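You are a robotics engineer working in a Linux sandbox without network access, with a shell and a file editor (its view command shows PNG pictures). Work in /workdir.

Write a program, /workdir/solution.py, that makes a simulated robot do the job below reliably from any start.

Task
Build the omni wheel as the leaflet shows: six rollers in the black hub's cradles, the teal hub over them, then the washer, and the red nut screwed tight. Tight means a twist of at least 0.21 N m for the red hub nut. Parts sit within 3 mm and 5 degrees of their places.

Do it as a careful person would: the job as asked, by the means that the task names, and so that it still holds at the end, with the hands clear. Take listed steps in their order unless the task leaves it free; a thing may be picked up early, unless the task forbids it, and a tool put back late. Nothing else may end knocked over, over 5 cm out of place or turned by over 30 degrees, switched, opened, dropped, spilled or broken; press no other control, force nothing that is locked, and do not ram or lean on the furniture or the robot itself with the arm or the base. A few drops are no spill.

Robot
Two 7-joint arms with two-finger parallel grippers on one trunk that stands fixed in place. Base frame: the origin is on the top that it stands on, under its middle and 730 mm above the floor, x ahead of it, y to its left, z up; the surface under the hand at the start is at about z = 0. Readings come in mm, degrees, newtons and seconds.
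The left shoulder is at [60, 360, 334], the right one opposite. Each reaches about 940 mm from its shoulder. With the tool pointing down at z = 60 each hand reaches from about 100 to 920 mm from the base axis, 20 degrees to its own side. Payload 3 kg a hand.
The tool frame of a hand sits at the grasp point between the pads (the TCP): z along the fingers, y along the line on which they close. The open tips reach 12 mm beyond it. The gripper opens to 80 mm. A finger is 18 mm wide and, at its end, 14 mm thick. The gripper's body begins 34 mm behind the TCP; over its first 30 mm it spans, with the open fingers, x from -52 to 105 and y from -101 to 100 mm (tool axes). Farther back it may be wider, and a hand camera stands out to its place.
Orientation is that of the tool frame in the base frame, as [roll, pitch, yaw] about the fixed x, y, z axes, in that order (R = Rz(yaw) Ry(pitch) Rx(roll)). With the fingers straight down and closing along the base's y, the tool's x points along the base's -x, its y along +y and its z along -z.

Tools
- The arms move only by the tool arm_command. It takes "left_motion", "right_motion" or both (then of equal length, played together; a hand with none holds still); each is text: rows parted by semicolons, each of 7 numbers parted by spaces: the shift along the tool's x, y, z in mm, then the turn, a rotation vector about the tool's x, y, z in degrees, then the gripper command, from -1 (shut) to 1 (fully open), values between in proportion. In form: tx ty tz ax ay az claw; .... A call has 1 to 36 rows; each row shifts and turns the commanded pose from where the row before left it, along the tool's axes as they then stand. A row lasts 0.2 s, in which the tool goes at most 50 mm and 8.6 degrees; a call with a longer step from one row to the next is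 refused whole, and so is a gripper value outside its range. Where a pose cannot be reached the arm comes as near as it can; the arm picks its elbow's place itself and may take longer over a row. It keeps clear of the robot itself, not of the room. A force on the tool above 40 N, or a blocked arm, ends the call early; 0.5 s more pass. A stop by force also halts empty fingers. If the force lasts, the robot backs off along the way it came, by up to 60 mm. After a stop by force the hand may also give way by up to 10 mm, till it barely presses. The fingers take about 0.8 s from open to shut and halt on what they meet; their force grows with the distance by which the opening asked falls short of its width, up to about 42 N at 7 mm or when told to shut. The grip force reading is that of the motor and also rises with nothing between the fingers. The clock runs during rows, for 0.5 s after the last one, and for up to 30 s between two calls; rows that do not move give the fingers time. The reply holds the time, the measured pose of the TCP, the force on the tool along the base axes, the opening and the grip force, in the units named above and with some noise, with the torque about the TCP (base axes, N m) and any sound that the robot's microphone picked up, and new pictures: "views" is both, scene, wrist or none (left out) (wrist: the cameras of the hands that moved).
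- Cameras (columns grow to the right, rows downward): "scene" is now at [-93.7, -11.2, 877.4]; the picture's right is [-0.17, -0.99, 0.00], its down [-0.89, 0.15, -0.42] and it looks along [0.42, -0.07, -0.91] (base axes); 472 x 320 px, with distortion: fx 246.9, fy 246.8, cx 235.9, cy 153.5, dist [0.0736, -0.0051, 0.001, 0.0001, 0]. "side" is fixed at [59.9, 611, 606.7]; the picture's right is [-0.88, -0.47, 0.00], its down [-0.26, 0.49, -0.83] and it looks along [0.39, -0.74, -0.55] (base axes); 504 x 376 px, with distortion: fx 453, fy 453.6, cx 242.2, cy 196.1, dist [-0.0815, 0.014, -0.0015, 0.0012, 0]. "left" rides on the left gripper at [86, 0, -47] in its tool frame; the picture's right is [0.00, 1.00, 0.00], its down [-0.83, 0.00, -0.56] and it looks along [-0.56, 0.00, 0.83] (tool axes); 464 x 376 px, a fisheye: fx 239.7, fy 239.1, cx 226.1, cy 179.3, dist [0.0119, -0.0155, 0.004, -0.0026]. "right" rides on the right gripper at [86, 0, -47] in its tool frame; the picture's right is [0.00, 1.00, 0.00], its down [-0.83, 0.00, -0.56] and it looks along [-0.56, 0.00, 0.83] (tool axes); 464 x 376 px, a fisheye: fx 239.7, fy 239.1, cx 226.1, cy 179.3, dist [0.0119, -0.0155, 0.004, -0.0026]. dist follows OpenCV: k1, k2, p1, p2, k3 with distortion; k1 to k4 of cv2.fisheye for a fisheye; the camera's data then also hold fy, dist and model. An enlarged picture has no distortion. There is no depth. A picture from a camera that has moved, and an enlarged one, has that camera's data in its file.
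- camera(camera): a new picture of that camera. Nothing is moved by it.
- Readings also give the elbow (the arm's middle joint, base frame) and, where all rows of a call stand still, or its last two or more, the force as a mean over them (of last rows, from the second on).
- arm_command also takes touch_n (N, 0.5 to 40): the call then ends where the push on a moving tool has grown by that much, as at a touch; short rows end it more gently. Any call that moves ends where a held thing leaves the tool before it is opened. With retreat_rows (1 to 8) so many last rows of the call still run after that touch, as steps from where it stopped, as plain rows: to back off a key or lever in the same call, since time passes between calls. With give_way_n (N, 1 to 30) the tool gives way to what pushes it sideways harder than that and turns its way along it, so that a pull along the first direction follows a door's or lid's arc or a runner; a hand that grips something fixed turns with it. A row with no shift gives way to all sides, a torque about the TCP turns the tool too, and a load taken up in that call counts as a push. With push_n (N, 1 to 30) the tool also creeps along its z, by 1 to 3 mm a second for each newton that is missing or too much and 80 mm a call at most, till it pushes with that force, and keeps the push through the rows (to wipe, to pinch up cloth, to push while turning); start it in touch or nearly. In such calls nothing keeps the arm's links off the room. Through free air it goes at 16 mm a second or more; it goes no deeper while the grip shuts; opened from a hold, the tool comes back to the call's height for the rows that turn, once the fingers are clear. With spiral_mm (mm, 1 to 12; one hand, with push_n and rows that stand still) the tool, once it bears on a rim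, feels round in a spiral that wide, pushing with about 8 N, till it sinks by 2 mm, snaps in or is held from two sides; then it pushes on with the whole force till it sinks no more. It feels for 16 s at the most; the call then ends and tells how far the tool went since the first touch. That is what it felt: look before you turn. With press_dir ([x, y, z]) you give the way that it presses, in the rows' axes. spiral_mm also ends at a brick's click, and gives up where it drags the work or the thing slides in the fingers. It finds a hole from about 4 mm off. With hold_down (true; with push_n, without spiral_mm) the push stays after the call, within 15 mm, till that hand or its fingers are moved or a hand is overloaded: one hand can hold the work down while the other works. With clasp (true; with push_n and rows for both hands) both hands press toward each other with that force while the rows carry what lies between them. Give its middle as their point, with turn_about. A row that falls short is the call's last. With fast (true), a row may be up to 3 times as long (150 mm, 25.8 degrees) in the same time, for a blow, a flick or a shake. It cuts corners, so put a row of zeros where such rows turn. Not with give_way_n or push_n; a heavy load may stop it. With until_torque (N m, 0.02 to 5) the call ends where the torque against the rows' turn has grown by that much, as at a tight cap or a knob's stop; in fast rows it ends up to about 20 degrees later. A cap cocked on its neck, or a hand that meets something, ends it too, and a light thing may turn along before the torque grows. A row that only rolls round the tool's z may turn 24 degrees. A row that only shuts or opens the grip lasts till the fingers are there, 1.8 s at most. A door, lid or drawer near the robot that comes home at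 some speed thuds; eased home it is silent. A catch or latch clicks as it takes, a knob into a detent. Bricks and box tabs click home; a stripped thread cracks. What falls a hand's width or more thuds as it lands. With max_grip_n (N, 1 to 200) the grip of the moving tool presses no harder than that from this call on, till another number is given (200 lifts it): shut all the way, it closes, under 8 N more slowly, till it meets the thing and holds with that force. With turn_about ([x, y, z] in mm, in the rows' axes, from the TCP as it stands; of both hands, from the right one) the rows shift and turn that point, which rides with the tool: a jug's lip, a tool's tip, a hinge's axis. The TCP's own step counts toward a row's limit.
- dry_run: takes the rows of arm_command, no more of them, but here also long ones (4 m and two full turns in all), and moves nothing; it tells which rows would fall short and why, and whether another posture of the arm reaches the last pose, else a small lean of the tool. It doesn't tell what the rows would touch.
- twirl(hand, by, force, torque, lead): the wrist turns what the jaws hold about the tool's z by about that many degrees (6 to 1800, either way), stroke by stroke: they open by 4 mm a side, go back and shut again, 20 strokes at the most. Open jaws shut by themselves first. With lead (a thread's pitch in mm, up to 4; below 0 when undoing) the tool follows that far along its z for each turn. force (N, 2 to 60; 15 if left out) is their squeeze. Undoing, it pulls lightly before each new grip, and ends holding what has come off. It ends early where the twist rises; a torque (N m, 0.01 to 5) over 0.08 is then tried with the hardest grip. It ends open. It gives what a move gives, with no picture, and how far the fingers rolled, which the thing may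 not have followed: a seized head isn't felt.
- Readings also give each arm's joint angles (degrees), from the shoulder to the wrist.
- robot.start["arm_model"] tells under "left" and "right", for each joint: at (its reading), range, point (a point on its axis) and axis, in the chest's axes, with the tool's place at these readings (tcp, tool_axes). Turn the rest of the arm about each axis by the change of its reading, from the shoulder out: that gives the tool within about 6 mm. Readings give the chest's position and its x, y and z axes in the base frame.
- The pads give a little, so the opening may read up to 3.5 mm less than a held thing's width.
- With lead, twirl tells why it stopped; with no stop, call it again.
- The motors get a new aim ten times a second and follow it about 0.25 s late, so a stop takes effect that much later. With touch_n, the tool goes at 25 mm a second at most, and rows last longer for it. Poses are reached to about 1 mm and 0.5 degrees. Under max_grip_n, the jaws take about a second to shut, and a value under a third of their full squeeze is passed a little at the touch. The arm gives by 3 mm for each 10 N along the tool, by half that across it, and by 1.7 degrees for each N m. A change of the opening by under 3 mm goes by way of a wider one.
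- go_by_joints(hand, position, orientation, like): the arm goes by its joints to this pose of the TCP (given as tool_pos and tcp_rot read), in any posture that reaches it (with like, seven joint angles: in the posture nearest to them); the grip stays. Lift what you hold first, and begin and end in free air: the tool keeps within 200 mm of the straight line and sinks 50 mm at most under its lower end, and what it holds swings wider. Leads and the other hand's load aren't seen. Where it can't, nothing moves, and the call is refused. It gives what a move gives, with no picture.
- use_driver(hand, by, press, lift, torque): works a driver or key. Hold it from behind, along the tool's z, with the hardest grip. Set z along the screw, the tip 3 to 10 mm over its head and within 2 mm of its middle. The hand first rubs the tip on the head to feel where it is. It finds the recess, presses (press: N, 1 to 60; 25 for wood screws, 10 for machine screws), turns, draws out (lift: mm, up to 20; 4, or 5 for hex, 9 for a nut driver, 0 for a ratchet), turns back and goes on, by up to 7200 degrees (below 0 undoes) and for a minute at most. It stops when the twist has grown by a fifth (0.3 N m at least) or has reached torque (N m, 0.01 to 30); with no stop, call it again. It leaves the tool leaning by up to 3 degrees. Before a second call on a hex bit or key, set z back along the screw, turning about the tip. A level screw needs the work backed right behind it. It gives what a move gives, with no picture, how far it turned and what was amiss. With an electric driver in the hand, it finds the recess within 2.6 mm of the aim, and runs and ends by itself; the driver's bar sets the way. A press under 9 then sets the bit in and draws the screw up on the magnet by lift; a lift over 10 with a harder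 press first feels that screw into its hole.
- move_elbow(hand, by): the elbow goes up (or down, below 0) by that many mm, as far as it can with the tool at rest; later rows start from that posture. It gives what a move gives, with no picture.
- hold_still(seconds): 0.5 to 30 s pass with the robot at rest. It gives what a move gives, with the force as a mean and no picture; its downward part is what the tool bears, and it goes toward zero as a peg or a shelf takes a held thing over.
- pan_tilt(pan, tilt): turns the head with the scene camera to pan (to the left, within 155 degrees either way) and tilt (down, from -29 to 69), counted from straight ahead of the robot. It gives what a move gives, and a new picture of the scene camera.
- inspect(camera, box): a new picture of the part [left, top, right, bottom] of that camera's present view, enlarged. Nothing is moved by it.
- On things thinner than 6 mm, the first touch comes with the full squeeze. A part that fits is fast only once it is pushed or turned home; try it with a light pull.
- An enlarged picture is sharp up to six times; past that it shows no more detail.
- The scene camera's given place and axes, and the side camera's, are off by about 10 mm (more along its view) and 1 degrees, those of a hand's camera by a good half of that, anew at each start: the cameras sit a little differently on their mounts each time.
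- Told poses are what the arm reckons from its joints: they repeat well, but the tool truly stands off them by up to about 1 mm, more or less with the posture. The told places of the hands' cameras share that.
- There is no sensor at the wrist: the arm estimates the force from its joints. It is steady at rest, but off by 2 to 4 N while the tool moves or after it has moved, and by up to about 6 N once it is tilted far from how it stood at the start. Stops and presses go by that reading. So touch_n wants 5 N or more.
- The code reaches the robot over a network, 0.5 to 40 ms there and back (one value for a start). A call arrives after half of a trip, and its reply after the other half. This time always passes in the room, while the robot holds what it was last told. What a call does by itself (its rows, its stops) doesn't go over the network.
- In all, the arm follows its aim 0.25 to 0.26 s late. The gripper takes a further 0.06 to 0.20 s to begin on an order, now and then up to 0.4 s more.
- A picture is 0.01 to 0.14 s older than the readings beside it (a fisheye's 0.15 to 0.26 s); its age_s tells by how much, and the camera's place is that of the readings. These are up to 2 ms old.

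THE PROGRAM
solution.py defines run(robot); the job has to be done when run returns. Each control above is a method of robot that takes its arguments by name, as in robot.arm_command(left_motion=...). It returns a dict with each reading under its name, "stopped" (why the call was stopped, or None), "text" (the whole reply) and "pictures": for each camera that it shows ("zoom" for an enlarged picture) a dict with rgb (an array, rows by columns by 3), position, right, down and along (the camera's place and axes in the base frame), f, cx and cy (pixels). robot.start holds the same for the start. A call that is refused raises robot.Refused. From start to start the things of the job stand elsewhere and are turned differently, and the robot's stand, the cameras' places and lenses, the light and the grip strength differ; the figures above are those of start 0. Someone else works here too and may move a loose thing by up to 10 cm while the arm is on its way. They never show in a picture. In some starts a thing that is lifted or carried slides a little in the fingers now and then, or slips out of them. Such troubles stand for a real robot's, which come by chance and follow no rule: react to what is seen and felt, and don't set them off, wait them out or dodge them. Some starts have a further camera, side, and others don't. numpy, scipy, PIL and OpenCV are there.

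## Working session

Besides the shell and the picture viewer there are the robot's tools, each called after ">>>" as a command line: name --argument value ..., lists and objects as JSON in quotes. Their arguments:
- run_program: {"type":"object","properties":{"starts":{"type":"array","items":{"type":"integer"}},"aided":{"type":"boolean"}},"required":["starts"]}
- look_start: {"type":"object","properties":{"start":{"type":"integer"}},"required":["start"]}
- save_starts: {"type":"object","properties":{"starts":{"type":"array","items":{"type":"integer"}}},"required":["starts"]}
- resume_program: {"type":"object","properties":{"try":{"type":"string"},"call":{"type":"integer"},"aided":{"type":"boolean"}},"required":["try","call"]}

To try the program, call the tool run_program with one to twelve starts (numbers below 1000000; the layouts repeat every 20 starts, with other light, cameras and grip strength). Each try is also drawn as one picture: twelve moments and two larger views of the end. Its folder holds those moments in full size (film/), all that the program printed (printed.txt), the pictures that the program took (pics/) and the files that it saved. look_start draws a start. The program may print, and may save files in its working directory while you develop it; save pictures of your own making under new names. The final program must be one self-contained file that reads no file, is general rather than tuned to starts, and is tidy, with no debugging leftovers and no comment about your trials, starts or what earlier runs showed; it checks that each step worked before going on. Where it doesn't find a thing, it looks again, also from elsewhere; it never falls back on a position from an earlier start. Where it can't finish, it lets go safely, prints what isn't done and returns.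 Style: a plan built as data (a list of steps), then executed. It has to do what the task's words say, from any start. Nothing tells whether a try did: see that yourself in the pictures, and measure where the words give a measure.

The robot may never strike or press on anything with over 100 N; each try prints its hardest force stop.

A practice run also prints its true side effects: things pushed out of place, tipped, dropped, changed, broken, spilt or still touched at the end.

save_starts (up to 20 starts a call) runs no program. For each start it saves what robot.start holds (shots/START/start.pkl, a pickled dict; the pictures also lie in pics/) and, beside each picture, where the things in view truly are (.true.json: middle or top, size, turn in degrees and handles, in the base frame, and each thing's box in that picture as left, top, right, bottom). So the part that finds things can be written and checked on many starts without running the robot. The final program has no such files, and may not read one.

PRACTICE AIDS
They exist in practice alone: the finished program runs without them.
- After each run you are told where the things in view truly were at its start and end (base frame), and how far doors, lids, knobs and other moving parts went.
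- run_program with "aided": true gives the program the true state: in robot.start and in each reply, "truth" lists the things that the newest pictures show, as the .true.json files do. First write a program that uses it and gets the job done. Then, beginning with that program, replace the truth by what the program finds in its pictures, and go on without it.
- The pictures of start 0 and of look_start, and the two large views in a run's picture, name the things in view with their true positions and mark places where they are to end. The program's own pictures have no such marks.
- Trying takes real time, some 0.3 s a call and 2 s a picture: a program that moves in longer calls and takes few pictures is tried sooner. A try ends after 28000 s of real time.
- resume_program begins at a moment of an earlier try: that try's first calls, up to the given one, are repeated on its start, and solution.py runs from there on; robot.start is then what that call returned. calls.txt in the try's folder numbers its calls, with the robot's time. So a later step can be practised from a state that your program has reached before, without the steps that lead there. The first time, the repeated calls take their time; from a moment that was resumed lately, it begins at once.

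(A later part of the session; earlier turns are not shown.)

```bash
cd /workdir && cat src/g_job.py dev/harness.py dev/exp_head.py dev/lg.py dev/rep.py
```

```text
# ---------------------------------------------------------------- the job

LEAD = 1.25
TORQUE = 0.3


def fit_to_seat(kind, hold):
    """Whether a part held like this can go straight into its seat."""
    if kind is ROLLER:
        return abs(hold[1, 0]) < 0.3 and abs(hold[0, 3]) < 7.5
    if kind is NUT:
        return angle(hold[:3, 2], -UP) < 6 and abs(hold[0, 3]) < 3
    return hold[2, 2] < 0


class Job:
    def __init__(self, robot):
        self.robot = robot
        readings = dict(robot.start)
        self.hands = [Hand(robot, name, readings) for name in SIDES]
        self.hand = None
        self.bench = None
        attach(self)  # DEV

    # ---- moving about

    def planner(self, hand=None, without=None):
        hand = hand or self.hand
        other = next(h for h in self.hands if h is not hand)
        return Planner(self.bench, hand, other if other is not self.hand else None, without)

    def park(self, hand):
        if hand.tool[2, 3] < 340:
            if hand is self.hand:
                self.travel(self.lookout(hand))
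            else:
                hand.move([raised(hand.tool, 380 - hand.tool[2, 3])])
        hand.jump(downward([400, 360 * hand.side, 520], -90 * hand.side))
        if hand is self.hand:
            self.hand = None

    def lookout(self, hand):
        return downward(self.bench.hub[:3, 3] + [75, 30 * hand.side, 350], 0) @ turn('y', 26)

    def travel(self, goal, load=None, without=None):
        path = self.planner(without=without).route(goal, load)
        if path is None:
            raise Setback('no clear way')
        self.hand.move(path, 40)

    def call_out(self, hand):
        """Brings a hand to the lookout over the board; the other one keeps out of the way."""
        if self.hand not in (None, hand):
            self.park(self.hand)
        self.hand = hand
        if hand.tool[2, 3] < 340:
            self.travel(self.lookout(hand))
        hand.jump(self.lookout(hand))
        if not hand.calibrated:
            self.calibrate()
            self.call_out(hand)

    # ---- looking

    def find_kit(self):
        for hand in sorted(self.hands, key=lambda h: -h.tool[2, 3]):
            self.park(hand)
        for pan, tilt in ((0, 64), (30, 60), (-30, 60)):
            view = View(self.robot.pan_tilt(pan=pan, tilt=tilt)['pictures']['scene'])
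            board = find_board(view)
            if board is not None:
                self.bench = Bench(board @ pose([8, 0, 0]))
                self.bench.bulky = find_bulky(view, self.bench.hub)
                return
        raise Setback('the kit board is not in sight')

    def ring_view(self, reach):
        """A picture of the white ring round the black hub, and the ring's middle."""
        guess = apply(self.bench.hub, [0, 0, BOARD_TOP])
        view = self.hand.zoom(guess + circle(RING_RADIUS + reach))
        middle = fit_ring(view, search_ring(view, guess, reach))
        if middle is None:
            raise Setback('the ring round the hub is not in sight')
        return view, middle

    def calibrate(self):
        """Learns how the hand's camera sits, and from that the poses of the hub and the leaflet."""
        hand, bench = self.hand, self.bench
        hand.open(80)
        wide = hand.view()
        sightings = [self.ring_view(70)]
        bench.hub[:2, 3] = sightings[0][1][:2]
        if bench.leaflet is None:
            bench.leaflet = find_leaflet(wide, bench.hub)
        out = (bench.hub[:3, 3] - hand.arm.points[1]) * [1, 1, 0]
        spot = bench.hub[:3, 3] + unit(out) * max(0, 385 - norm(out))
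        for roll, height, further in ((-90, 150, 80), (-45, 90, 0), (0, 170, 0), (90, 150, 80), (170, 95, 0)):
            self.travel(downward(spot + UP * height + further * unit(out), bearing(out) - roll * hand.side))
            sightings.append(self.ring_view(25))
        hand.mount, middle, slack = fit_mount(*zip(*sightings))
        bench.hub[:2, 3] = middle[:2]
        wide.pose = wide.told @ hand.mount
        yaw, leaflet = board_yaw(wide, bench.hub), find_leaflet(wide, bench.hub)
        print(hand.name, 'mount', hand.mount[:3, 3], rotvec(hand.mount), 'hub', middle, slack, 'yaw', yaw)  # DEV
        if slack > 1.5 or yaw is None or leaflet is None:
            raise Setback('the pictures of the board do not agree')
        print('leaflet', apply(leaflet, [96.5, 0, 0]), bearing(leaflet[:3, 0]), 'bulky', [(P[:3, 3], h) for P, h, _ in bench.bulky])  # DEV
        bench.hub, bench.leaflet = pose(bench.hub[:3, 3]) @ turn('z', yaw), leaflet
        hand.calibrated = True

    def survey(self, hand=None):
        self.call_out(hand or self.hand or self.hands[0])
        self.bench.update(self.hand)
        show(self.bench)  # DEV

    def look_again(self, part):
        """The part as the hand's camera sees it from close by."""
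        hand, bench, kind = self.hand, self.bench, part.kind
        self.robot.note = 'close ' + kind.name  # DEV
        view = hand.zoom(ball_about(part.pose[:3, 3], kind.radius + 12))
        belief = near_to(part.pose, 2, 10) if kind is WASHER else bench.lies(kind)
        T, share = fit_part([view], kind, part.pose, belief, hand.fingers())
        if share < 0.85 and kind is not WASHER:
            found = bench.search(view, kind, part.pose[:3, 3], kind.colour(view.rgb), hand.fingers())
            if found is not None:
                T, share = max((T, share), fit_part([view], kind, found, belief, hand.fingers(), (1, 0.6)), key=lambda fit: fit[1])
        compare('close', kind, T, share)  # DEV
        bench.forget(part)
        if share < 0.6:
            raise Setback(f'the {kind.name} is not where it was')
        bench.parts.append(Part(kind, levelled(kind, T)))
        return bench.parts[-1]

    def look_in_hand(self, kind, hold, width):
        """Where the part truly sits in the tool's frame."""
        hand = self.hand
        if not width - 6 < hand.opening < width + 4:
            raise Setback(f'the {kind.name} is not in the fingers')
        expected = hand.tool @ hold
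        self.robot.note = 'held ' + kind.name  # DEV
        view = hand.zoom(ball_about(expected[:3, 3], kind.radius + 8))
        T, share = fit_part([view], kind, expected, near_to(expected, 3, 8), hand.fingers())
        compare('held', kind, T, share, hand)  # DEV
        if share < 0.6:
            raise Setback(f'the {kind.name} is not seen in the fingers')
        return inv(hand.tool) @ T

    # ---- handling

    def choose(self, kind, direct):
        """The best hand, part and grasp for taking a part to a free seat, or else to a spare place; None if there is none."""
        options = []
        choices = [grip for grip in kind.grips if not direct or fit_to_seat(kind, grip.hold)]
        for hand in sorted(self.hands, key=lambda h: h is not self.hand):
            for part in self.bench.loose(kind):
                planner, drops = self.planner(hand, part), {}
                places = self.bench.free_seats(kind) if direct else planner.spare_places(kind, self.hands)
                for grasp in itertools.islice(planner.grasps(part, choices), 60 if places else 0):
                    grip = grasp.grip
                    if id(grip) not in drops:
                        drops[id(grip)] = next(planner.drops(kind, grip.hold, grip.width, places), None)
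                    if drops[id(grip)]:
                        options.append((grasp.cost + drops[id(grip)].cost + 2 * (hand is not self.hand), hand, part, grasp))
                        break
                if options and options[-1][0] < 5:
                    return options[-1][1:]
        return min(options, key=lambda option: option[0])[1:] if options else None

    def pick(self, part, grasp):
        """Takes the part up; tells where it sits in the tool's frame."""
        hand = self.hand
        hand.open(grasp.opening)
        for _ in range(3):
            self.travel(backed(grasp.tool, STAND_OFF))
            part = self.look_again(part)
            planner = self.planner(without=part)
            grasp = next(itertools.chain(planner.grasps(part, [grasp.grip], hand.tool), planner.grasps(part, part.kind.grips, hand.tool)), None)
            if grasp is None:
                raise Setback(f'the {part.kind.name} cannot be taken this way')
            if abs(grasp.opening - hand.opening) > 2:
                hand.open(grasp.opening)
            off, askew = apart(backed(grasp.tool, STAND_OFF), hand.tool)
            if off < 15 and askew < 15:
                break
        else:
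            raise Setback(f'the {part.kind.name} keeps moving')
        hand.move([backed(grasp.tool, STAND_OFF), backed(grasp.tool, 22)], 10)
        hand.settle(backed(grasp.tool, 22))
        stopped = hand.follow([grasp.tool], 4, touch_n=8)
        self.bench.forget(part)
        if apart(hand.tool, grasp.tool)[0] > 2.5:
            raise Setback(f'the fingers met something on the way to the {part.kind.name} ({stopped})')
        hold = inv(hand.tool) @ part.pose
        hand.shut()
        print('   gripped', round(hand.opening, 1), hand.read('grasp_force'), 'posture', hand.posture)  # DEV
        hand.move([backed(hand.tool, STAND_OFF)], 10)
        return self.look_in_hand(part.kind, hold, grasp.grip.width)

    def carry(self, kind, hold, width, places, lift):
        """Brings the held part over one of the places; tells the place."""
        planner = self.planner()
        load = balls(apply(hold, kind.balls[:, :3]), 1.0)
        for drop in itertools.islice(planner.drops(kind, hold, width, places, self.hand.tool), 6):
            path = planner.route(raised(drop.tool, lift), load)
            if path:
                self.hand.move(path, 40)
                return drop.place
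        return None

    def let_go(self, width):
        self.hand.open(width + 5)
        self.hand.move([backed(self.hand.tool, STAND_OFF)], 8)

    def line_up(self, kind, hold, width, place, lift):
        """Brings the held part exactly over its place on the hub; tells the tool's pose with the part in that place."""
        hand, bench = self.hand, self.bench
        on_hub = inv(bench.hub) @ place
        guess = apply(bench.hub, [0, 0, BOARD_TOP])
        self.robot.note = 'ring'  # DEV
        middle = fit_ring(hand.zoom(guess + circle(RING_RADIUS + 6)), guess, doubt=0.3)
        if middle is None:
            raise Setback('the ring round the hub is not where it was')
        print('   ring', middle - guess)  # DEV
        bench.hub[:2, 3] = middle[:2]
        hold = self.look_in_hand(kind, hold, width)
        goal = raised(bench.hub @ on_hub, middle[2] - BOARD_TOP) @ inv(hold)
        hand.move([raised(goal, lift)], 5)
        hand.settle(raised(goal, lift))
        return goal, hold

    def check_seated(self, kind, place):
        self.robot.note = 'seated ' + kind.name  # DEV
        view = self.hand.zoom(ball_about(place[:3, 3], kind.radius + 8))
        T, share = fit_part([view], kind, place, near_to(place, 2, 10), self.hand.fingers())
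        compare('seated', kind, T, share)  # DEV
        print('   misfit', misfit(kind, T, place), (inv(self.bench.hub) @ T)[:3, 3], norm((inv(self.bench.hub) @ T)[:2, 3]))  # DEV
        self.bench.parts.append(Part(kind, place))

    def lay_aside(self, kind, hold, width):
        hand = self.hand
        place = self.carry(kind, hold, width, self.planner().spare_places(kind, self.hands), 35)
        if place is None:
            raise Setback(f'no place to lay the {kind.name} down')
        hold = self.look_in_hand(kind, hold, width)
        goal = raised(place, 0.5) @ inv(hold)
        hand.move([raised(goal, 12)], 10)
        hand.follow([goal], 3, touch_n=6)
        self.let_go(width)
        self.bench.parts.append(Part(kind, place))

    def fit_in(self, kind):
        bench = self.bench
        self.survey()
        if not bench.free_seats(kind):
            return
        if kind is WASHER and not bench.loose(kind):
            bench.parts.append(Part(WASHER, bench.hub @ WASHER_POST))
        choice = self.choose(kind, True) or self.choose(kind, False)
        if choice is None:
            raise Setback('no way')
        hand, part, grasp = choice
        print('plan', hand.name, kind.name, part.pose[:3, 3], 'cost', round(grasp.cost, 1), 'lean', leans(grasp.tool[None]), 'grip', round(grasp.grip.cost, 1), grasp.opening)  # DEV
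        if hand is not self.hand:
            self.call_out(hand)
        width = grasp.grip.width
        hold = self.pick(part, grasp)
        lift = 35 if kind is TEAL_HUB else 25
        place = self.carry(kind, hold, width, bench.free_seats(kind), lift + 5) if fit_to_seat(kind, hold) else None
        if place is None:
            return self.lay_aside(kind, hold, width)
        on_hub = inv(bench.hub) @ place
        goal, hold = self.line_up(kind, hold, width, place, lift - 10 * (kind is ROLLER))
        stopped = hand.follow([raised(goal, -3)], 2, touch_n=7)
        print('   lowered', hand.tool[:3, 3] - goal[:3, 3], hand.read('ft_force'), 'lean', leans(goal[None]), hand.posture)  # DEV
        if kind is NUT:
            hand.zoom(ball_about(place[:3, 3], 30))
            for _ in range(3):
                reply = hand.order('twirl', hand=hand.name, by=1800, force=15, torque=TORQUE, lead=LEAD)
                print(hand.tool[:3, 3] - goal[:3, 3], hand.opening, hand.read('wrist_torque'), hand.read('ft_force'))
                self.check_seated(kind, bench.hub @ on_hub)
        self.let_go(width)
        self.check_seated(kind, bench.hub @ on_hub)


def run(robot):
    job = Job(robot)
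    if job.bench is None:  # DEV
        job.find_kit()
    for kind in [ROLLER, TEAL_HUB, WASHER, NUT]:
        for _ in range(9):
            if job.bench.free_seats(kind):
                try:
                    job.fit_in(kind)
                except Setback as e:
                    print('SETBACK', e)
                    if job.hand.claw < -0.9 and job.hand.opening > 5: return
    job.survey()


# ---- practice harness
import pickle, time as _time, traceback
class _Tap:
    def __init__(s, robot):
        for n in SIDES:
            if n not in robot.start['pictures']: robot.start['pictures'][n] = robot.camera(camera=n)['pictures'][n]
        s._r = robot; s.start = robot.start; s.Refused = robot.Refused; s.log = [('start', {}, robot.start)]; s.truth = robot.start.get('truth'); s.note = ''
    def __getattr__(s, name):
        f = getattr(s._r, name)
        def call(**kw):
            try:
                o = f(**kw)
            except s.Refused as e:
                s.log.append((name, kw, {'refused': str(e)})); print('   REFUSED', name, e); raise
            s.log.append((name, dict(kw, note=s.note, state=_state()), o))
            if 'truth' in o: s.truth = o['truth']
            if o.get('stopped'): print('   [%d] %s stopped: %s' % (len(s.log) - 1, name, o['stopped'].split('; the commanded')[0].replace('the force on the tool changed by as much as was asked', 'touch')))
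            if name in ('twirl',) or any('sound' in k or 'hear' in k for k in o):
                print('   [%d] %s:' % (len(s.log) - 1, name), ' | '.join(l for l in o['text'].split('\n') if not l.startswith(('left_', 'right_', 'chest', 'head', 'left j', 'right j'))))
            return o
        return call
_run = run
def run(robot):
    t = _Tap(robot); globals()['TAP'] = t
    try:
        _run(t)
    except Exception:
        traceback.print_exc(file=__import__('sys').stdout)
    finally:
        for n, kw, o in t.log:
            for p in o.get('pictures', {}).values():
                if 'rgb' in p and not isinstance(p['rgb'], bytes):
                    p['rgb'] = cv2.imencode('.png', p['rgb'])[1].tobytes()
        pickle.dump(_FITS, open('fits.pkl', 'wb'))
        pickle.dump(t.log, open('log.pkl', 'wb'))
np.set_printoptions(suppress=True, precision=2, linewidth=170)
_NAMES = {'roller': 'orange roller', 'teal hub': 'teal upper hub', 'washer': 'steel hub washer', 'nut': 'red hub nut'}
def _true(kind, T):
    c = [t for t in (TAP.truth or []) if t['name'] == _NAMES[kind.name]]
    if not c: return 'no truth'
    t = min(c, key=lambda t: norm(np.array(t['centre']) - T[:3, 3]))
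    return 'err %s true yaw %s tilt %s z %s' % (np.round(T[:3, 3] - t['centre'], 1), t['yaw'], t['tilt'], t['foot_top_z'])
def _desc(kind, T):
    tilt = 90 - angle(T[:3, 0], UP) if kind is ROLLER else angle(T[:3, 2], UP)
    return '%s %s yaw %.1f tilt %.1f' % (kind.name, np.round(T[:3, 3], 1), bearing(T[:3, 0]), tilt)
_FITS = []
def compare(tag, kind, T, share, hand=None):
    i = max(k for k, e in enumerate(TAP.log) if e[2].get('pictures')); h = JOB.hand
    _FITS.append(dict(i=i, tag=tag, kind=kind.name, T=T, share=share, mount=h.mount, tool=h.tool, fingers=h.fingers(), hub=JOB.bench.hub.copy(), truth=[t for t in (TAP.truth or []) if t['name'] == _NAMES[kind.name]]))
    extra = ''
    if hand is not None:
        G = inv(hand.tool) @ T; extra = ' in hand %s axis %s' % (G[:3, 3], np.degrees(G[:3, kind.axis]).round(1))
    print('   [%d] %s %s share %.2f | %s%s' % (len(TAP.log) - 1, tag, _desc(kind, T), share, _true(kind, T), extra))
_shown = set()
def show(bench):
    for p in bench.parts:
        k = p.pose.tobytes()
        if k not in _shown and not bench.seated(p):
            _shown.add(k); print('   seen', _desc(p.kind, p.pose), '|', _true(p.kind, p.pose))
    print('[%d] survey t=%.0f cpu=%.0f: %d parts, %d seated' % (len(TAP.log) - 1, [o['clock'] for _, _, o in TAP.log if 'clock' in o][-1], _time.process_time(), len(bench.parts), sum(bench.seated(p) for p in bench.parts)))

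JOB = None
_KINDS = {k.name: k for k in (ROLLER, TEAL_HUB, WASHER, NUT)}
def _state():
    j = JOB
    if j is None or j.bench is None: return None
    b = j.bench
    return dict(hand=j.hand and j.hand.name, hands=[(h.mount, h.calibrated, h.claw) for h in j.hands], hub=b.hub.copy(), leaflet=b.leaflet, bulky=b.bulky, parts=[(p.kind.name, p.pose) for p in b.parts])
def attach(job):
    globals()['JOB'] = job
    clock = job.robot.start.get('clock', 0)
    if clock > 1:
        import json, os
        name = open('/workdir/dev/resume.txt').read().split()[0]
        if name == 'none': return
        log = pickle.load(open(f'/workdir/runs/{name}/log.pkl', 'rb'))
        k = min((i for i, e in enumerate(log) if 'clock' in e[2]), key=lambda i: abs(log[i][2]['clock'] - clock))
        st = log[min(k + 1, len(log) - 1)][1]['state']; print('restored', name, k, clock, log[k][2]['clock'])
        job.bench = b = Bench(st['hub']); b.leaflet = st['leaflet']; b.bulky = st['bulky']; b.parts = [Part(_KINDS[n], T) for n, T in st['parts']]
        for h, (m, c, claw) in zip(job.hands, log[k][1]['state']['hands']):
            h.mount, h.calibrated, h.claw = m, c, claw
            if h.name == st['hand']: job.hand = h
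import numpy as np
def tools(robot):
    def show(tag, r):
        T = {t['name']: t for t in r.get('truth', [])}
        n, b = T.get('red hub nut', {}), T.get('black lower hub', {})
        print(tag, r['left_tool_pos'], r['left_tcp_rot'][2], 'open', r['left_opening'], r['left_grasp_force'], 'F', r.get('left_mean force', r['left_ft_force']), 'T', r['left_wrist_torque'][2], 'nut', n.get('yaw'), n.get('centre'), 'hub', b.get('yaw'), b.get('centre'), (r['stopped'] or '')[:90], [l for l in r['text'].split('\n') if 'sound' in l or 'hear' in l or 'micro' in l or 'crack' in l] or '')
        return r
    def cmd(rows, **k): return robot.arm_command(left_motion='; '.join(rows), **k)
    return show, cmd, lambda c: f'0 0 0 0 0 0 {c}'
import pickle,cv2,numpy as np
def load(run):
    log=pickle.load(open(f'/workdir/runs/{run}/log.pkl','rb'))
    for n,kw,o in log:
        for p in o.get('pictures',{}).values():
            if isinstance(p.get('rgb'),bytes): p['rgb']=cv2.imdecode(np.frombuffer(p['rgb'],np.uint8),1)
    return log
def pics(log,note=''):
    return [(i,kw.get('note',''),list(o['pictures'].values())[0]) for i,(n,kw,o) in enumerate(log) if i and o.get('pictures') and kw.get('note','').startswith(note)]
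def sheet(ims,cols,out,scale=1.0,labels=None):
    ims=[cv2.resize(np.ascontiguousarray(i[:,:,::-1]) if i.ndim==3 else cv2.cvtColor(i,cv2.COLOR_GRAY2BGR),None,fx=scale,fy=scale,interpolation=cv2.INTER_CUBIC) for i in ims]
    H=max(i.shape[0] for i in ims);W=max(i.shape[1] for i in ims)
    c=np.zeros((H*((len(ims)+cols-1)//cols),W*cols,3),np.uint8)
    for k,i in enumerate(ims):
        if labels: cv2.putText(i,str(labels[k]),(3,14),0,0.5,(0,255,255),1)
        c[k//cols*H:k//cols*H+i.shape[0],k%cols*W:k%cols*W+i.shape[1]]=i
    cv2.imwrite(out,c)
def rep(f,a,b):
    f='/workdir/src/'+f; s=open(f).read(); assert s.count(a)==1,(f,s.count(a),a); open(f,'w').write(s.replace(a,b))
def between(f,a,b,new):
    f='/workdir/src/'+f; s=open(f).read(); i=s.index(a); j=s.index(b,i) if b else len(s); open(f,'w').write(s[:i]+new+s[j:])
```

View /workdir/start0/pics/000_scene.png

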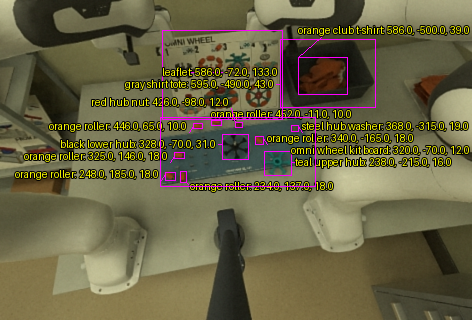

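```bash
cd /workdir && cat runs/023_start7/printed.txt | cut -c1-260; cat runs/022_start19/printed.txt | cut -c1-260; tail -30 runs/021_start19/printed.txt | cut -c1-260; for s in 0 1 2 7 13 19; do cat runs/020_start$s/printed.txt | head -5 | cut -c1-200; done
```

```text
left mount [0.61 1.4  1.73] [0.   0.29 0.59] hub [327.11  29.61   8.  ] 0.3261710367085439 yaw 0.2066305092126222
leaflet [588.63  19.95   0.  ] -6.2917411798586 bulky [(array([ 597. , -375.5,   47.5]), array([130. , 192.5,  47.5]))]
   seen teal hub [ 250.2 -104.6   15.9] yaw 10.2 tilt 0.1 | err [-0.8  0.4 -0.1] true yaw 160.0 tilt 0 z [8.0, 23.0]
   seen nut [ 415.2 -181.4   14.6] yaw 7.9 tilt 1.0 | err [-0.8  0.6 -0.4] true yaw -47.0 tilt 0 z [8.0, 21.0]
   seen roller [267.1 176.   18. ] yaw 162.5 tilt 3.6 | err [-0.9  0.  -0. ] true yaw -18.0 tilt 4 z [7.0, 29.0]
   seen roller [246.  103.9  18.1] yaw -72.4 tilt -6.3 | err [-1.  -0.1  0.1] true yaw -72.0 tilt 4 z [7.0, 29.0]
   seen roller [221.2 226.8  18.1] yaw 62.0 tilt -4.7 | err [-0.8 -0.2  0.1] true yaw 62.0 tilt 4 z [7.0, 29.0]
   seen roller [482.3  66.5  10. ] yaw 95.1 tilt -3.6 | err [-0.7  0.5  0. ] true yaw -85.0 tilt 30 z [-5.0, 24.0]
   seen roller [455.5 307.2  10.2] yaw 88.7 tilt 4.8 | err [-1.5  0.2  0.2] true yaw -91.0 tilt 4 z [-1.0, 21.0]
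   seen roller [372.2 338.1  10.4] yaw 63.8 tilt 7.3 | err [-1.8 -0.9  0.4] true yaw -115.0 tilt 4 z [-1.0, 21.0]
[38] survey t=46 cpu=10: 8 parts, 0 seated
plan left teal hub [ 250.22 -104.56   15.86] cost 0.0 lean [0.15] grip 0.0 42
   [42] close teal hub [ 250.3 -105.2   15.5] yaw 10.2 tilt 0.2 share 0.96 | err [-0.7 -0.2 -0.5] true yaw 160.0 tilt 0 z [8.0, 23.0]
   gripped 31.0 16.6 posture [ 46.9  29.3  17.2 133.9 -25.7  19.4  36.5]
   [51] held teal hub [ 249.8 -106.    55.5] yaw 10.3 tilt 0.4 share 0.96 | err [-0.2 -0.   0.5] true yaw 160.0 tilt 0 z [47.0, 63.0] in hand [-1.19 -0.68 11.81] axis [ -0.3  -0.1 -57.3]
   ring [ 0.04 -0.28  0.29]
   [55] held teal hub [327.6  29.4  69.4] yaw -0.0 tilt 0.2 share 0.97 | err [-0.4 -0.6  0.4] true yaw 150.0 tilt 0 z [62.0, 77.0] in hand [-1.06 -0.82 12.13] axis [ -0.3  -0.  -57.3]
   [61] arm_command stopped: stopped in row 21 (left hand): touch
   lowered [-0.6  -0.02 -0.51] [0.2, 0.6, 2.2] lean [0.3] [ 28.6  19.7  17.1 149.2 -25.1  12.9   9.4]
   [64] seated teal hub [326.6  29.3  29.8] yaw 0.5 tilt 0.2 share 0.96 | err [-0.4 -0.7 -0.2] true yaw 150.0 tilt 0 z [22.0, 37.0]
   misfit (np.float64(0.5551635381464693), 0.2680073213467118) [-0.54 -0.02 29.82] 0.5422634379137524
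[69] survey t=94 cpu=11: 8 parts, 1 seated
plan left washer [ 368.04 -215.52   18.5 ] cost 0.0 lean [0.] grip 0.0 38
   [73] close washer [ 366.8 -215.1   18.1] yaw 0.2 tilt 0.3 share 1.03 | err [-1.2 -0.1 -0.9] true yaw -90.0 tilt 0 z [17.0, 20.0]
   gripped 26.8 16.1 posture [  34.2   50.2   30.1   99.   -35.9   41.5 -141.3]
   [82] held washer [ 366.4 -215.7   58.7] yaw 0.2 tilt 0.4 share 1.08 | err [-1.6 -0.7 -0.3] true yaw -90.0 tilt 0 z [57.0, 61.0] in hand [-0.11  0.89  7.94] axis [ -0.4  -0.7 -57.3]
SETBACK no place to lay the washer down
down [327.7, 80.7, 55.2] 117.7 open 42.1 0.1 F [-1.77, 1.38, 2.75] T 0.07 nut -127.0 [328.0, 80.0, 46.0] hub -91.0 [328.0, 80.0, 31.0]  
shut [327.6, 80.7, 55.2] 117.7 open 27.3 21.0 F [-2.2, 0.98, 2.01] T 0.01 nut -127.0 [328.0, 80.0, 46.0] hub -91.0 [328.0, 80.0, 31.0]  
rate 8 [327.5, 79.5, 55.2] 21.6 open 27.1 21.2 F [0.16, -2.3, 5.12] T -0.07 nut -127.0 [328.0, 80.0, 46.0] hub -91.0 [328.0, 80.0, 31.0]  
open [327.6, 80.5, 55.3] 21.6 open 42.1 0.1 F [-0.09, -1.5, 1.27] T 0.01 nut -127.0 [328.0, 80.0, 46.0] hub -91.0 [328.0, 80.0, 31.0]  
back [327.8, 80.6, 54.9] 117.9 open 42.1 0.0 F [0.17, -0.18, 0.13] T 0.02 nut -127.0 [328.0, 80.0, 46.0] hub -91.0 [328.0, 80.0, 31.0]  
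shut [327.7, 80.5, 54.9] 117.9 open 27.3 20.9 F [-0.41, -0.96, 0.35] T 0.0 nut -127.0 [328.0, 80.0, 46.0] hub -91.0 [328.0, 80.0, 31.0]  
rate 24 [327.8, 80.0, 55.3] 21.7 open 27.1 21.1 F [0.7, 0.74, 2.75] T 0.01 nut -128.0 [328.0, 80.0, 46.0] hub -91.0 [328.0, 80.0, 31.0]  
open [327.8, 80.1, 55.3] 21.7 open 42.1 0.0 F [0.46, 2.43, 1.83] T 0.05 nut -128.0 [328.0, 80.0, 46.0] hub -91.0 [328.0, 80.0, 31.0]  
back [328.2, 80.5, 55.1] 117.7 open 42.1 0.1 F [0.7, 0.45, 0.52] T -0.02 nut -128.0 [328.0, 80.0, 46.0] hub -91.0 [328.0, 80.0, 31.0]  
shut [327.5, 80.6, 55.3] 117.7 open 27.3 21.1 F [-0.62, -0.4, 1.59] T 0.09 nut -128.0 [328.0, 80.0, 46.0] hub -91.0 [328.0, 80.0, 31.0]  
rate 24 [327.9, 80.3, 55.5] -74.4 open 26.8 21.0 F [0.28, -1.4, 1.45] T 0.05 nut -128.0 [328.0, 80.0, 47.0] hub -91.0 [328.0, 80.0, 31.0]  
open [327.9, 80.3, 55.4] -74.4 open 41.9 0.0 F [0.27, -0.97, 2.0] T 0.03 nut -128.0 [328.0, 80.0, 46.0] hub -91.0 [328.0, 80.0, 31.0]  
back [327.8, 80.7, 55.6] 117.8 open 41.9 0.0 F [0.01, 0.39, -0.18] T 0.03 nut -128.0 [328.0, 80.0, 46.0] hub -91.0 [328.0, 80.0, 31.0]  
shut [327.5, 80.8, 55.5] 117.8 open 27.3 21.3 F [-1.05, 1.6, 0.04] T -0.01 nut -128.0 [328.0, 80.0, 46.0] hub -91.0 [328.0, 80.0, 31.0]  
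rate 25.7 [328.1, 79.8, 55.2] -87.9 open 27.0 21.2 F [-0.5, -0.91, 1.19] T 0.04 nut -130.0 [328.0, 81.0, 47.0] hub -91.0 [328.0, 80.0, 31.0]  
open [328.1, 80.2, 54.8] -87.9 open 42.0 0.0 F [-2.08, -1.2, -0.29] T 0.07 nut -130.0 [328.0, 80.0, 46.0] hub -91.0 [328.0, 80.0, 31.0]  
back [327.9, 80.1, 55.0] 117.8 open 42.0 0.0 F [-1.28, -0.66, -0.01] T 0.0 nut -130.0 [328.0, 80.0, 46.0] hub -91.0 [328.0, 80.0, 31.0]  
up [327.7, 80.3, 66.3] 117.7 open 42.0 0.1 F [0.36, 2.32, -0.32] T -0.1 nut -130.0 [328.0, 80.0, 46.0] hub -91.0 [328.0, 80.0, 31.0]  
narrow [327.7, 80.3, 66.3] 117.7 open 22.1 0.1 F [0.87, 1.76, -0.33] T -0.05 nut -130.0 [328.0, 80.0, 46.0] hub -91.0 [328.0, 80.0, 31.0]  
touch [327.7, 80.4, 65.8] 117.7 open 22.1 0.0 F [-2.4, 0.6, -1.4] T -0.04 nut -130.0 [328.0, 80.0, 46.0] hub -91.0 [328.0, 80.0, 31.0] stopped in row 3 (left hand): the force on the tool changed by as much as was asked; the c 
push [328.1, 80.2, 65.1] 117.8 open 21.3 0.1 F [-5.19, 6.13, 27.45] T 0.15 nut -130.0 [328.0, 80.0, 46.0] hub -91.0 [328.0, 80.0, 30.0]  
top 0 [328.1, 79.7, 65.1] 108.8 open 22.3 0.4 F [-6.0, 5.42, 30.68] T 0.07 nut -130.0 [328.0, 80.0, 46.0] hub -91.0 [328.0, 80.0, 30.0]  
top 1 [329.2, 78.1, 65.1] 100.0 open 22.9 2.0 F [-3.54, -0.34, 29.18] T -0.06 nut -130.0 [328.0, 80.0, 46.0] hub -91.0 [328.0, 80.0, 30.0]  
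top 2 [329.3, 78.6, 65.1] 90.7 open 22.6 1.0 F [-1.98, 0.84, 29.86] T 0.05 nut -130.0 [328.0, 80.0, 46.0] hub -91.0 [328.0, 80.0, 30.0]  
top 3 [329.0, 79.1, 65.0] 82.0 open 22.5 1.0 F [-1.48, 1.37, 30.51] T 0.16 nut -130.0 [328.0, 80.0, 46.0] hub -91.0 [328.0, 80.0, 30.0]  
top 4 [329.1, 78.9, 65.1] 73.1 open 22.3 0.6 F [-4.0, 4.76, 31.18] T 0.18 nut -130.0 [328.0, 80.0, 46.0] hub -91.0 [328.0, 80.0, 30.0]  
top 5 [328.9, 78.9, 65.0] 64.1 open 22.6 1.3 F [-4.58, 1.81, 31.13] T 0.1 nut -130.0 [328.0, 80.0, 46.0] hub -91.0 [328.0, 80.0, 30.0]  
top 6 [328.9, 79.1, 65.0] 55.0 open 22.3 1.1 F [-3.98, 2.45, 31.05] T 0.15 nut -130.0 [328.0, 80.0, 46.0] hub -91.0 [328.0, 80.0, 30.0]  
top 7 [328.5, 78.3, 65.1] 46.1 open 22.8 1.7 F [-4.28, -1.08, 30.24] T 0.12 nut -130.0 [328.0, 80.0, 46.0] hub -91.0 [328.0, 80.0, 30.0]  
top 8 [328.4, 78.2, 65.1] 36.8 open 22.6 1.5 F [-3.85, 1.22, 27.91] T 0.11 nut -131.0 [328.0, 80.0, 46.0] hub -91.0 [328.0, 80.0, 30.0]  
top 9 [328.1, 78.2, 65.2] 28.0 open 22.6 1.2 F [-6.03, 0.49, 28.83] T 0.12 nut -131.0 [328.0, 80.0, 46.0] hub -91.0 [328.0, 80.0, 31.0]  
up [327.6, 81.5, 76.0] 27.9 open 22.1 0.0 F [-0.91, 0.17, -0.05] T -0.06 nut -131.0 [328.0, 80.0, 46.0] hub -91.0 [328.0, 80.0, 31.0]  
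x1 [327.2, 80.7, 53.2] 117.8 open 27.3 21.3 F [0.53, -1.12, 1.54] T 0.06 nut -127.0 [327.0, 81.0, 47.0] hub -90.0 [328.0, 80.0, 31.0]  
x2 [327.1, 80.8, 53.2] 117.8 open 27.3 20.8 F [0.39, -2.04, 1.54] T 0.05 nut -127.0 [327.0, 81.0, 47.0] hub -90.0 [327.0, 80.0, 31.0]  
x3 [326.9, 81.1, 53.7] 117.8 open 27.3 20.9 F [1.91, -5.02, 0.28] T 0.1 nut -126.0 [327.0, 81.0, 47.0] hub -90.0 [327.0, 81.0, 31.0]  
x4 [326.9, 81.2, 53.8] 117.8 open 27.3 21.1 F [2.39, -5.25, 2.19] T 0.13 nut -126.0 [327.0, 81.0, 47.0] hub -90.0 [327.0, 81.0, 31.0]  
x5 [326.9, 81.5, 54.0] 117.8 open 27.3 21.1 F [1.7, -7.54, 1.5] T 0.08 nut -126.0 [327.0, 81.0, 47.0] hub -90.0 [327.0, 81.0, 32.0]  
x6 [326.7, 82.1, 54.4] 117.7 open 27.3 20.6 F [3.64, -7.23, 0.97] T 0.08 nut -126.0 [327.0, 82.0, 48.0] hub -90.0 [327.0, 81.0, 32.0]  
open [326.9, 81.9, 54.3] 117.8 open 42.3 0.0 F [-0.66, -0.51, -1.16] T 0.03 nut -126.0 [328.0, 81.0, 46.0] hub -90.0 [328.0, 81.0, 31.0]  
back [327.5, 80.4, 52.7] 117.8 open 42.3 0.0 F [-1.07, 1.73, 1.32] T 0.08 nut -126.0 [328.0, 81.0, 46.0] hub -90.0 [328.0, 81.0, 31.0]  
shut [327.5, 80.4, 52.7] 117.8 open 27.4 20.9 F [0.5, 2.76, -0.01] T 0.06 nut -126.0 [328.0, 81.0, 46.0] hub -90.0 [328.0, 81.0, 31.0]  
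0 [327.4, 80.9, 52.8] 108.9 open 27.1 21.0 F [-0.46, 0.95, 0.13] T 0.14 nut -127.0 [328.0, 80.0, 46.0] hub -91.0 [328.0, 80.0, 31.0]  
1 [327.9, 80.1, 53.0] 100.0 open 27.0 20.9 F [0.63, -0.92, -0.12] T 0.07 nut -127.0 [328.0, 80.0, 46.0] hub -91.0 [328.0, 80.0, 31.0]  
2 [327.9, 79.9, 52.9] 90.7 open 26.8 21.2 F [-0.17, -0.85, 1.26] T -0.02 nut -127.0 [328.0, 80.0, 46.0] hub -91.0 [328.0, 80.0, 31.0]  
3 [328.0, 80.1, 53.0] 81.9 open 27.1 20.3 F [-1.16, -1.71, 0.63] T 0.09 nut -128.0 [328.0, 80.0, 46.0] hub -91.0 [328.0, 80.0, 31.0]  
4 [328.1, 80.2, 53.0] 73.1 open 27.4 21.3 F [-0.49, 1.37, 1.75] T 0.01 nut -128.0 [328.0, 80.0, 46.0] hub -91.0 [328.0, 80.0, 31.0]  
5 [328.1, 80.2, 53.0] 63.9 open 27.0 21.1 F [0.2, -1.47, 1.86] T 0.13 nut -128.0 [328.0, 80.0, 46.0] hub -91.0 [328.0, 80.0, 31.0]  
6 [328.2, 80.2, 53.1] 54.9 open 26.8 21.4 F [1.88, 2.39, 4.9] T 0.11 nut -128.0 [328.0, 80.0, 46.0] hub -91.0 [328.0, 80.0, 31.0]  
7 [328.0, 79.9, 53.1] 45.7 open 26.8 21.6 F [0.71, 2.4, 4.85] T -0.01 nut -128.0 [328.0, 80.0, 46.0] hub -91.0 [328.0, 80.0, 31.0]  
open [327.7, 79.9, 52.5] 45.7 open 41.9 0.1 F [0.43, 0.74, 0.86] T 0.02 nut -128.0 [328.0, 80.0, 46.0] hub -91.0 [328.0, 80.0, 31.0]  
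shut [327.8, 79.8, 52.5] 45.8 open 27.0 20.7 F [-0.78, 0.01, -0.52] T 0.08 nut -128.0 [328.0, 80.0, 46.0] hub -91.0 [328.0, 80.0, 31.0]  
z0 [327.8, 79.8, 52.9] 45.7 open 27.0 20.8 F [-1.38, -0.39, -1.0] T -0.02 nut -128.0 [328.0, 80.0, 47.0] hub -91.0 [328.0, 80.0, 31.0]  
z1 [327.8, 79.8, 54.2] 45.7 open 27.0 21.0 F [-0.23, 0.29, 0.65] T -0.04 nut -128.0 [328.0, 80.0, 48.0] hub -91.0 [328.0, 80.0, 32.0]  
z2 [327.7, 79.9, 55.6] 45.7 open 27.0 20.8 F [0.02, 0.08, -2.37] T -0.03 nut -128.0 [328.0, 80.0, 49.0] hub -91.0 [328.0, 80.0, 33.0]  
z3 [327.9, 80.0, 56.1] 45.7 open 27.0 20.9 F [-0.51, -0.23, -4.58] T 0.04 nut -128.0 [328.0, 80.0, 50.0] hub -91.0 [328.0, 80.0, 34.0]  
z4 [327.8, 79.9, 57.1] 45.7 open 27.0 21.0 F [-1.21, 1.03, -5.02] T -0.05 nut -128.0 [328.0, 80.0, 51.0] hub -91.0 [328.0, 80.0, 35.0]  
z5 [327.6, 80.0, 58.3] 45.7 open 27.0 21.0 F [0.24, 1.04, -2.0] T -0.05 nut -128.0 [328.0, 80.0, 52.0] hub -91.0 [328.0, 80.0, 36.0]  
z6 [327.7, 80.2, 59.9] 45.7 open 27.0 21.6 F [-0.71, 0.25, -1.64] T -0.2 nut -128.0 [328.0, 81.0, 53.0] hub -91.0 [328.0, 81.0, 37.0]  
z7 [327.7, 80.3, 60.4] 45.7 open 27.0 21.3 F [-0.4, -1.92, -2.02] T -0.16 nut -128.0 [328.0, 81.0, 54.0] hub -91.0 [328.0, 81.0, 38.0]  
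z8 [327.8, 80.2, 61.5] 45.7 open 27.0 20.9 F [-2.72, 0.4, -1.55] T -0.07 nut -128.0 [328.0, 81.0, 55.0] hub -91.0 [328.0, 81.0, 39.0]  
z9 [327.6, 80.3, 62.4] 45.7 open 27.0 21.4 F [-1.49, 0.59, -2.03] T -0.09 nut -128.0 [328.0, 81.0, 56.0] hub -91.0 [328.0, 81.0, 40.0]  
open [327.7, 80.3, 62.4] 45.7 open 42.0 0.0 F [-1.47, 0.48, -0.36] T 0.02 nut -127.0 [328.0, 80.0, 46.0] hub -90.0 [328.0, 80.0, 31.0]  
full 29.5 31.9 0.0
full 30.1 31.5 0.0
10 24.8 24.5 0.0
18 32.9 32.8 0.0
30 8.0 7.9 0.0
full 29.1 20.7 0.0
full 29.5 20.6 0.0
10 0.1 0.2 0.0
18 29.5 30.1 0.0
30 22.3 22.2 0.0
full 23.5 23.8 0.0
full 23.5 23.2 0.0
10 0.0 23.9 0.0
18 5.6 1.6 0.0
30 23.7 23.2 0.0
full 34.1 33.6 0.0
full 34.0 34.2 0.0
10 34.0 34.5 0.0
18 33.9 0.2 0.0
30 7.9 8.9 0.0
full 15.8 16.6 0.0
full 15.3 16.7 0.0
10 13.0 0.0 0.0
18 1.3 12.5 0.0
30 16.5 17.0 0.0
full 14.9 16.4 0.0
full 14.9 16.4 0.0
10 0.0 0.1 0.0
18 11.9 11.9 0.0
30 15.8 16.9 0.0
```

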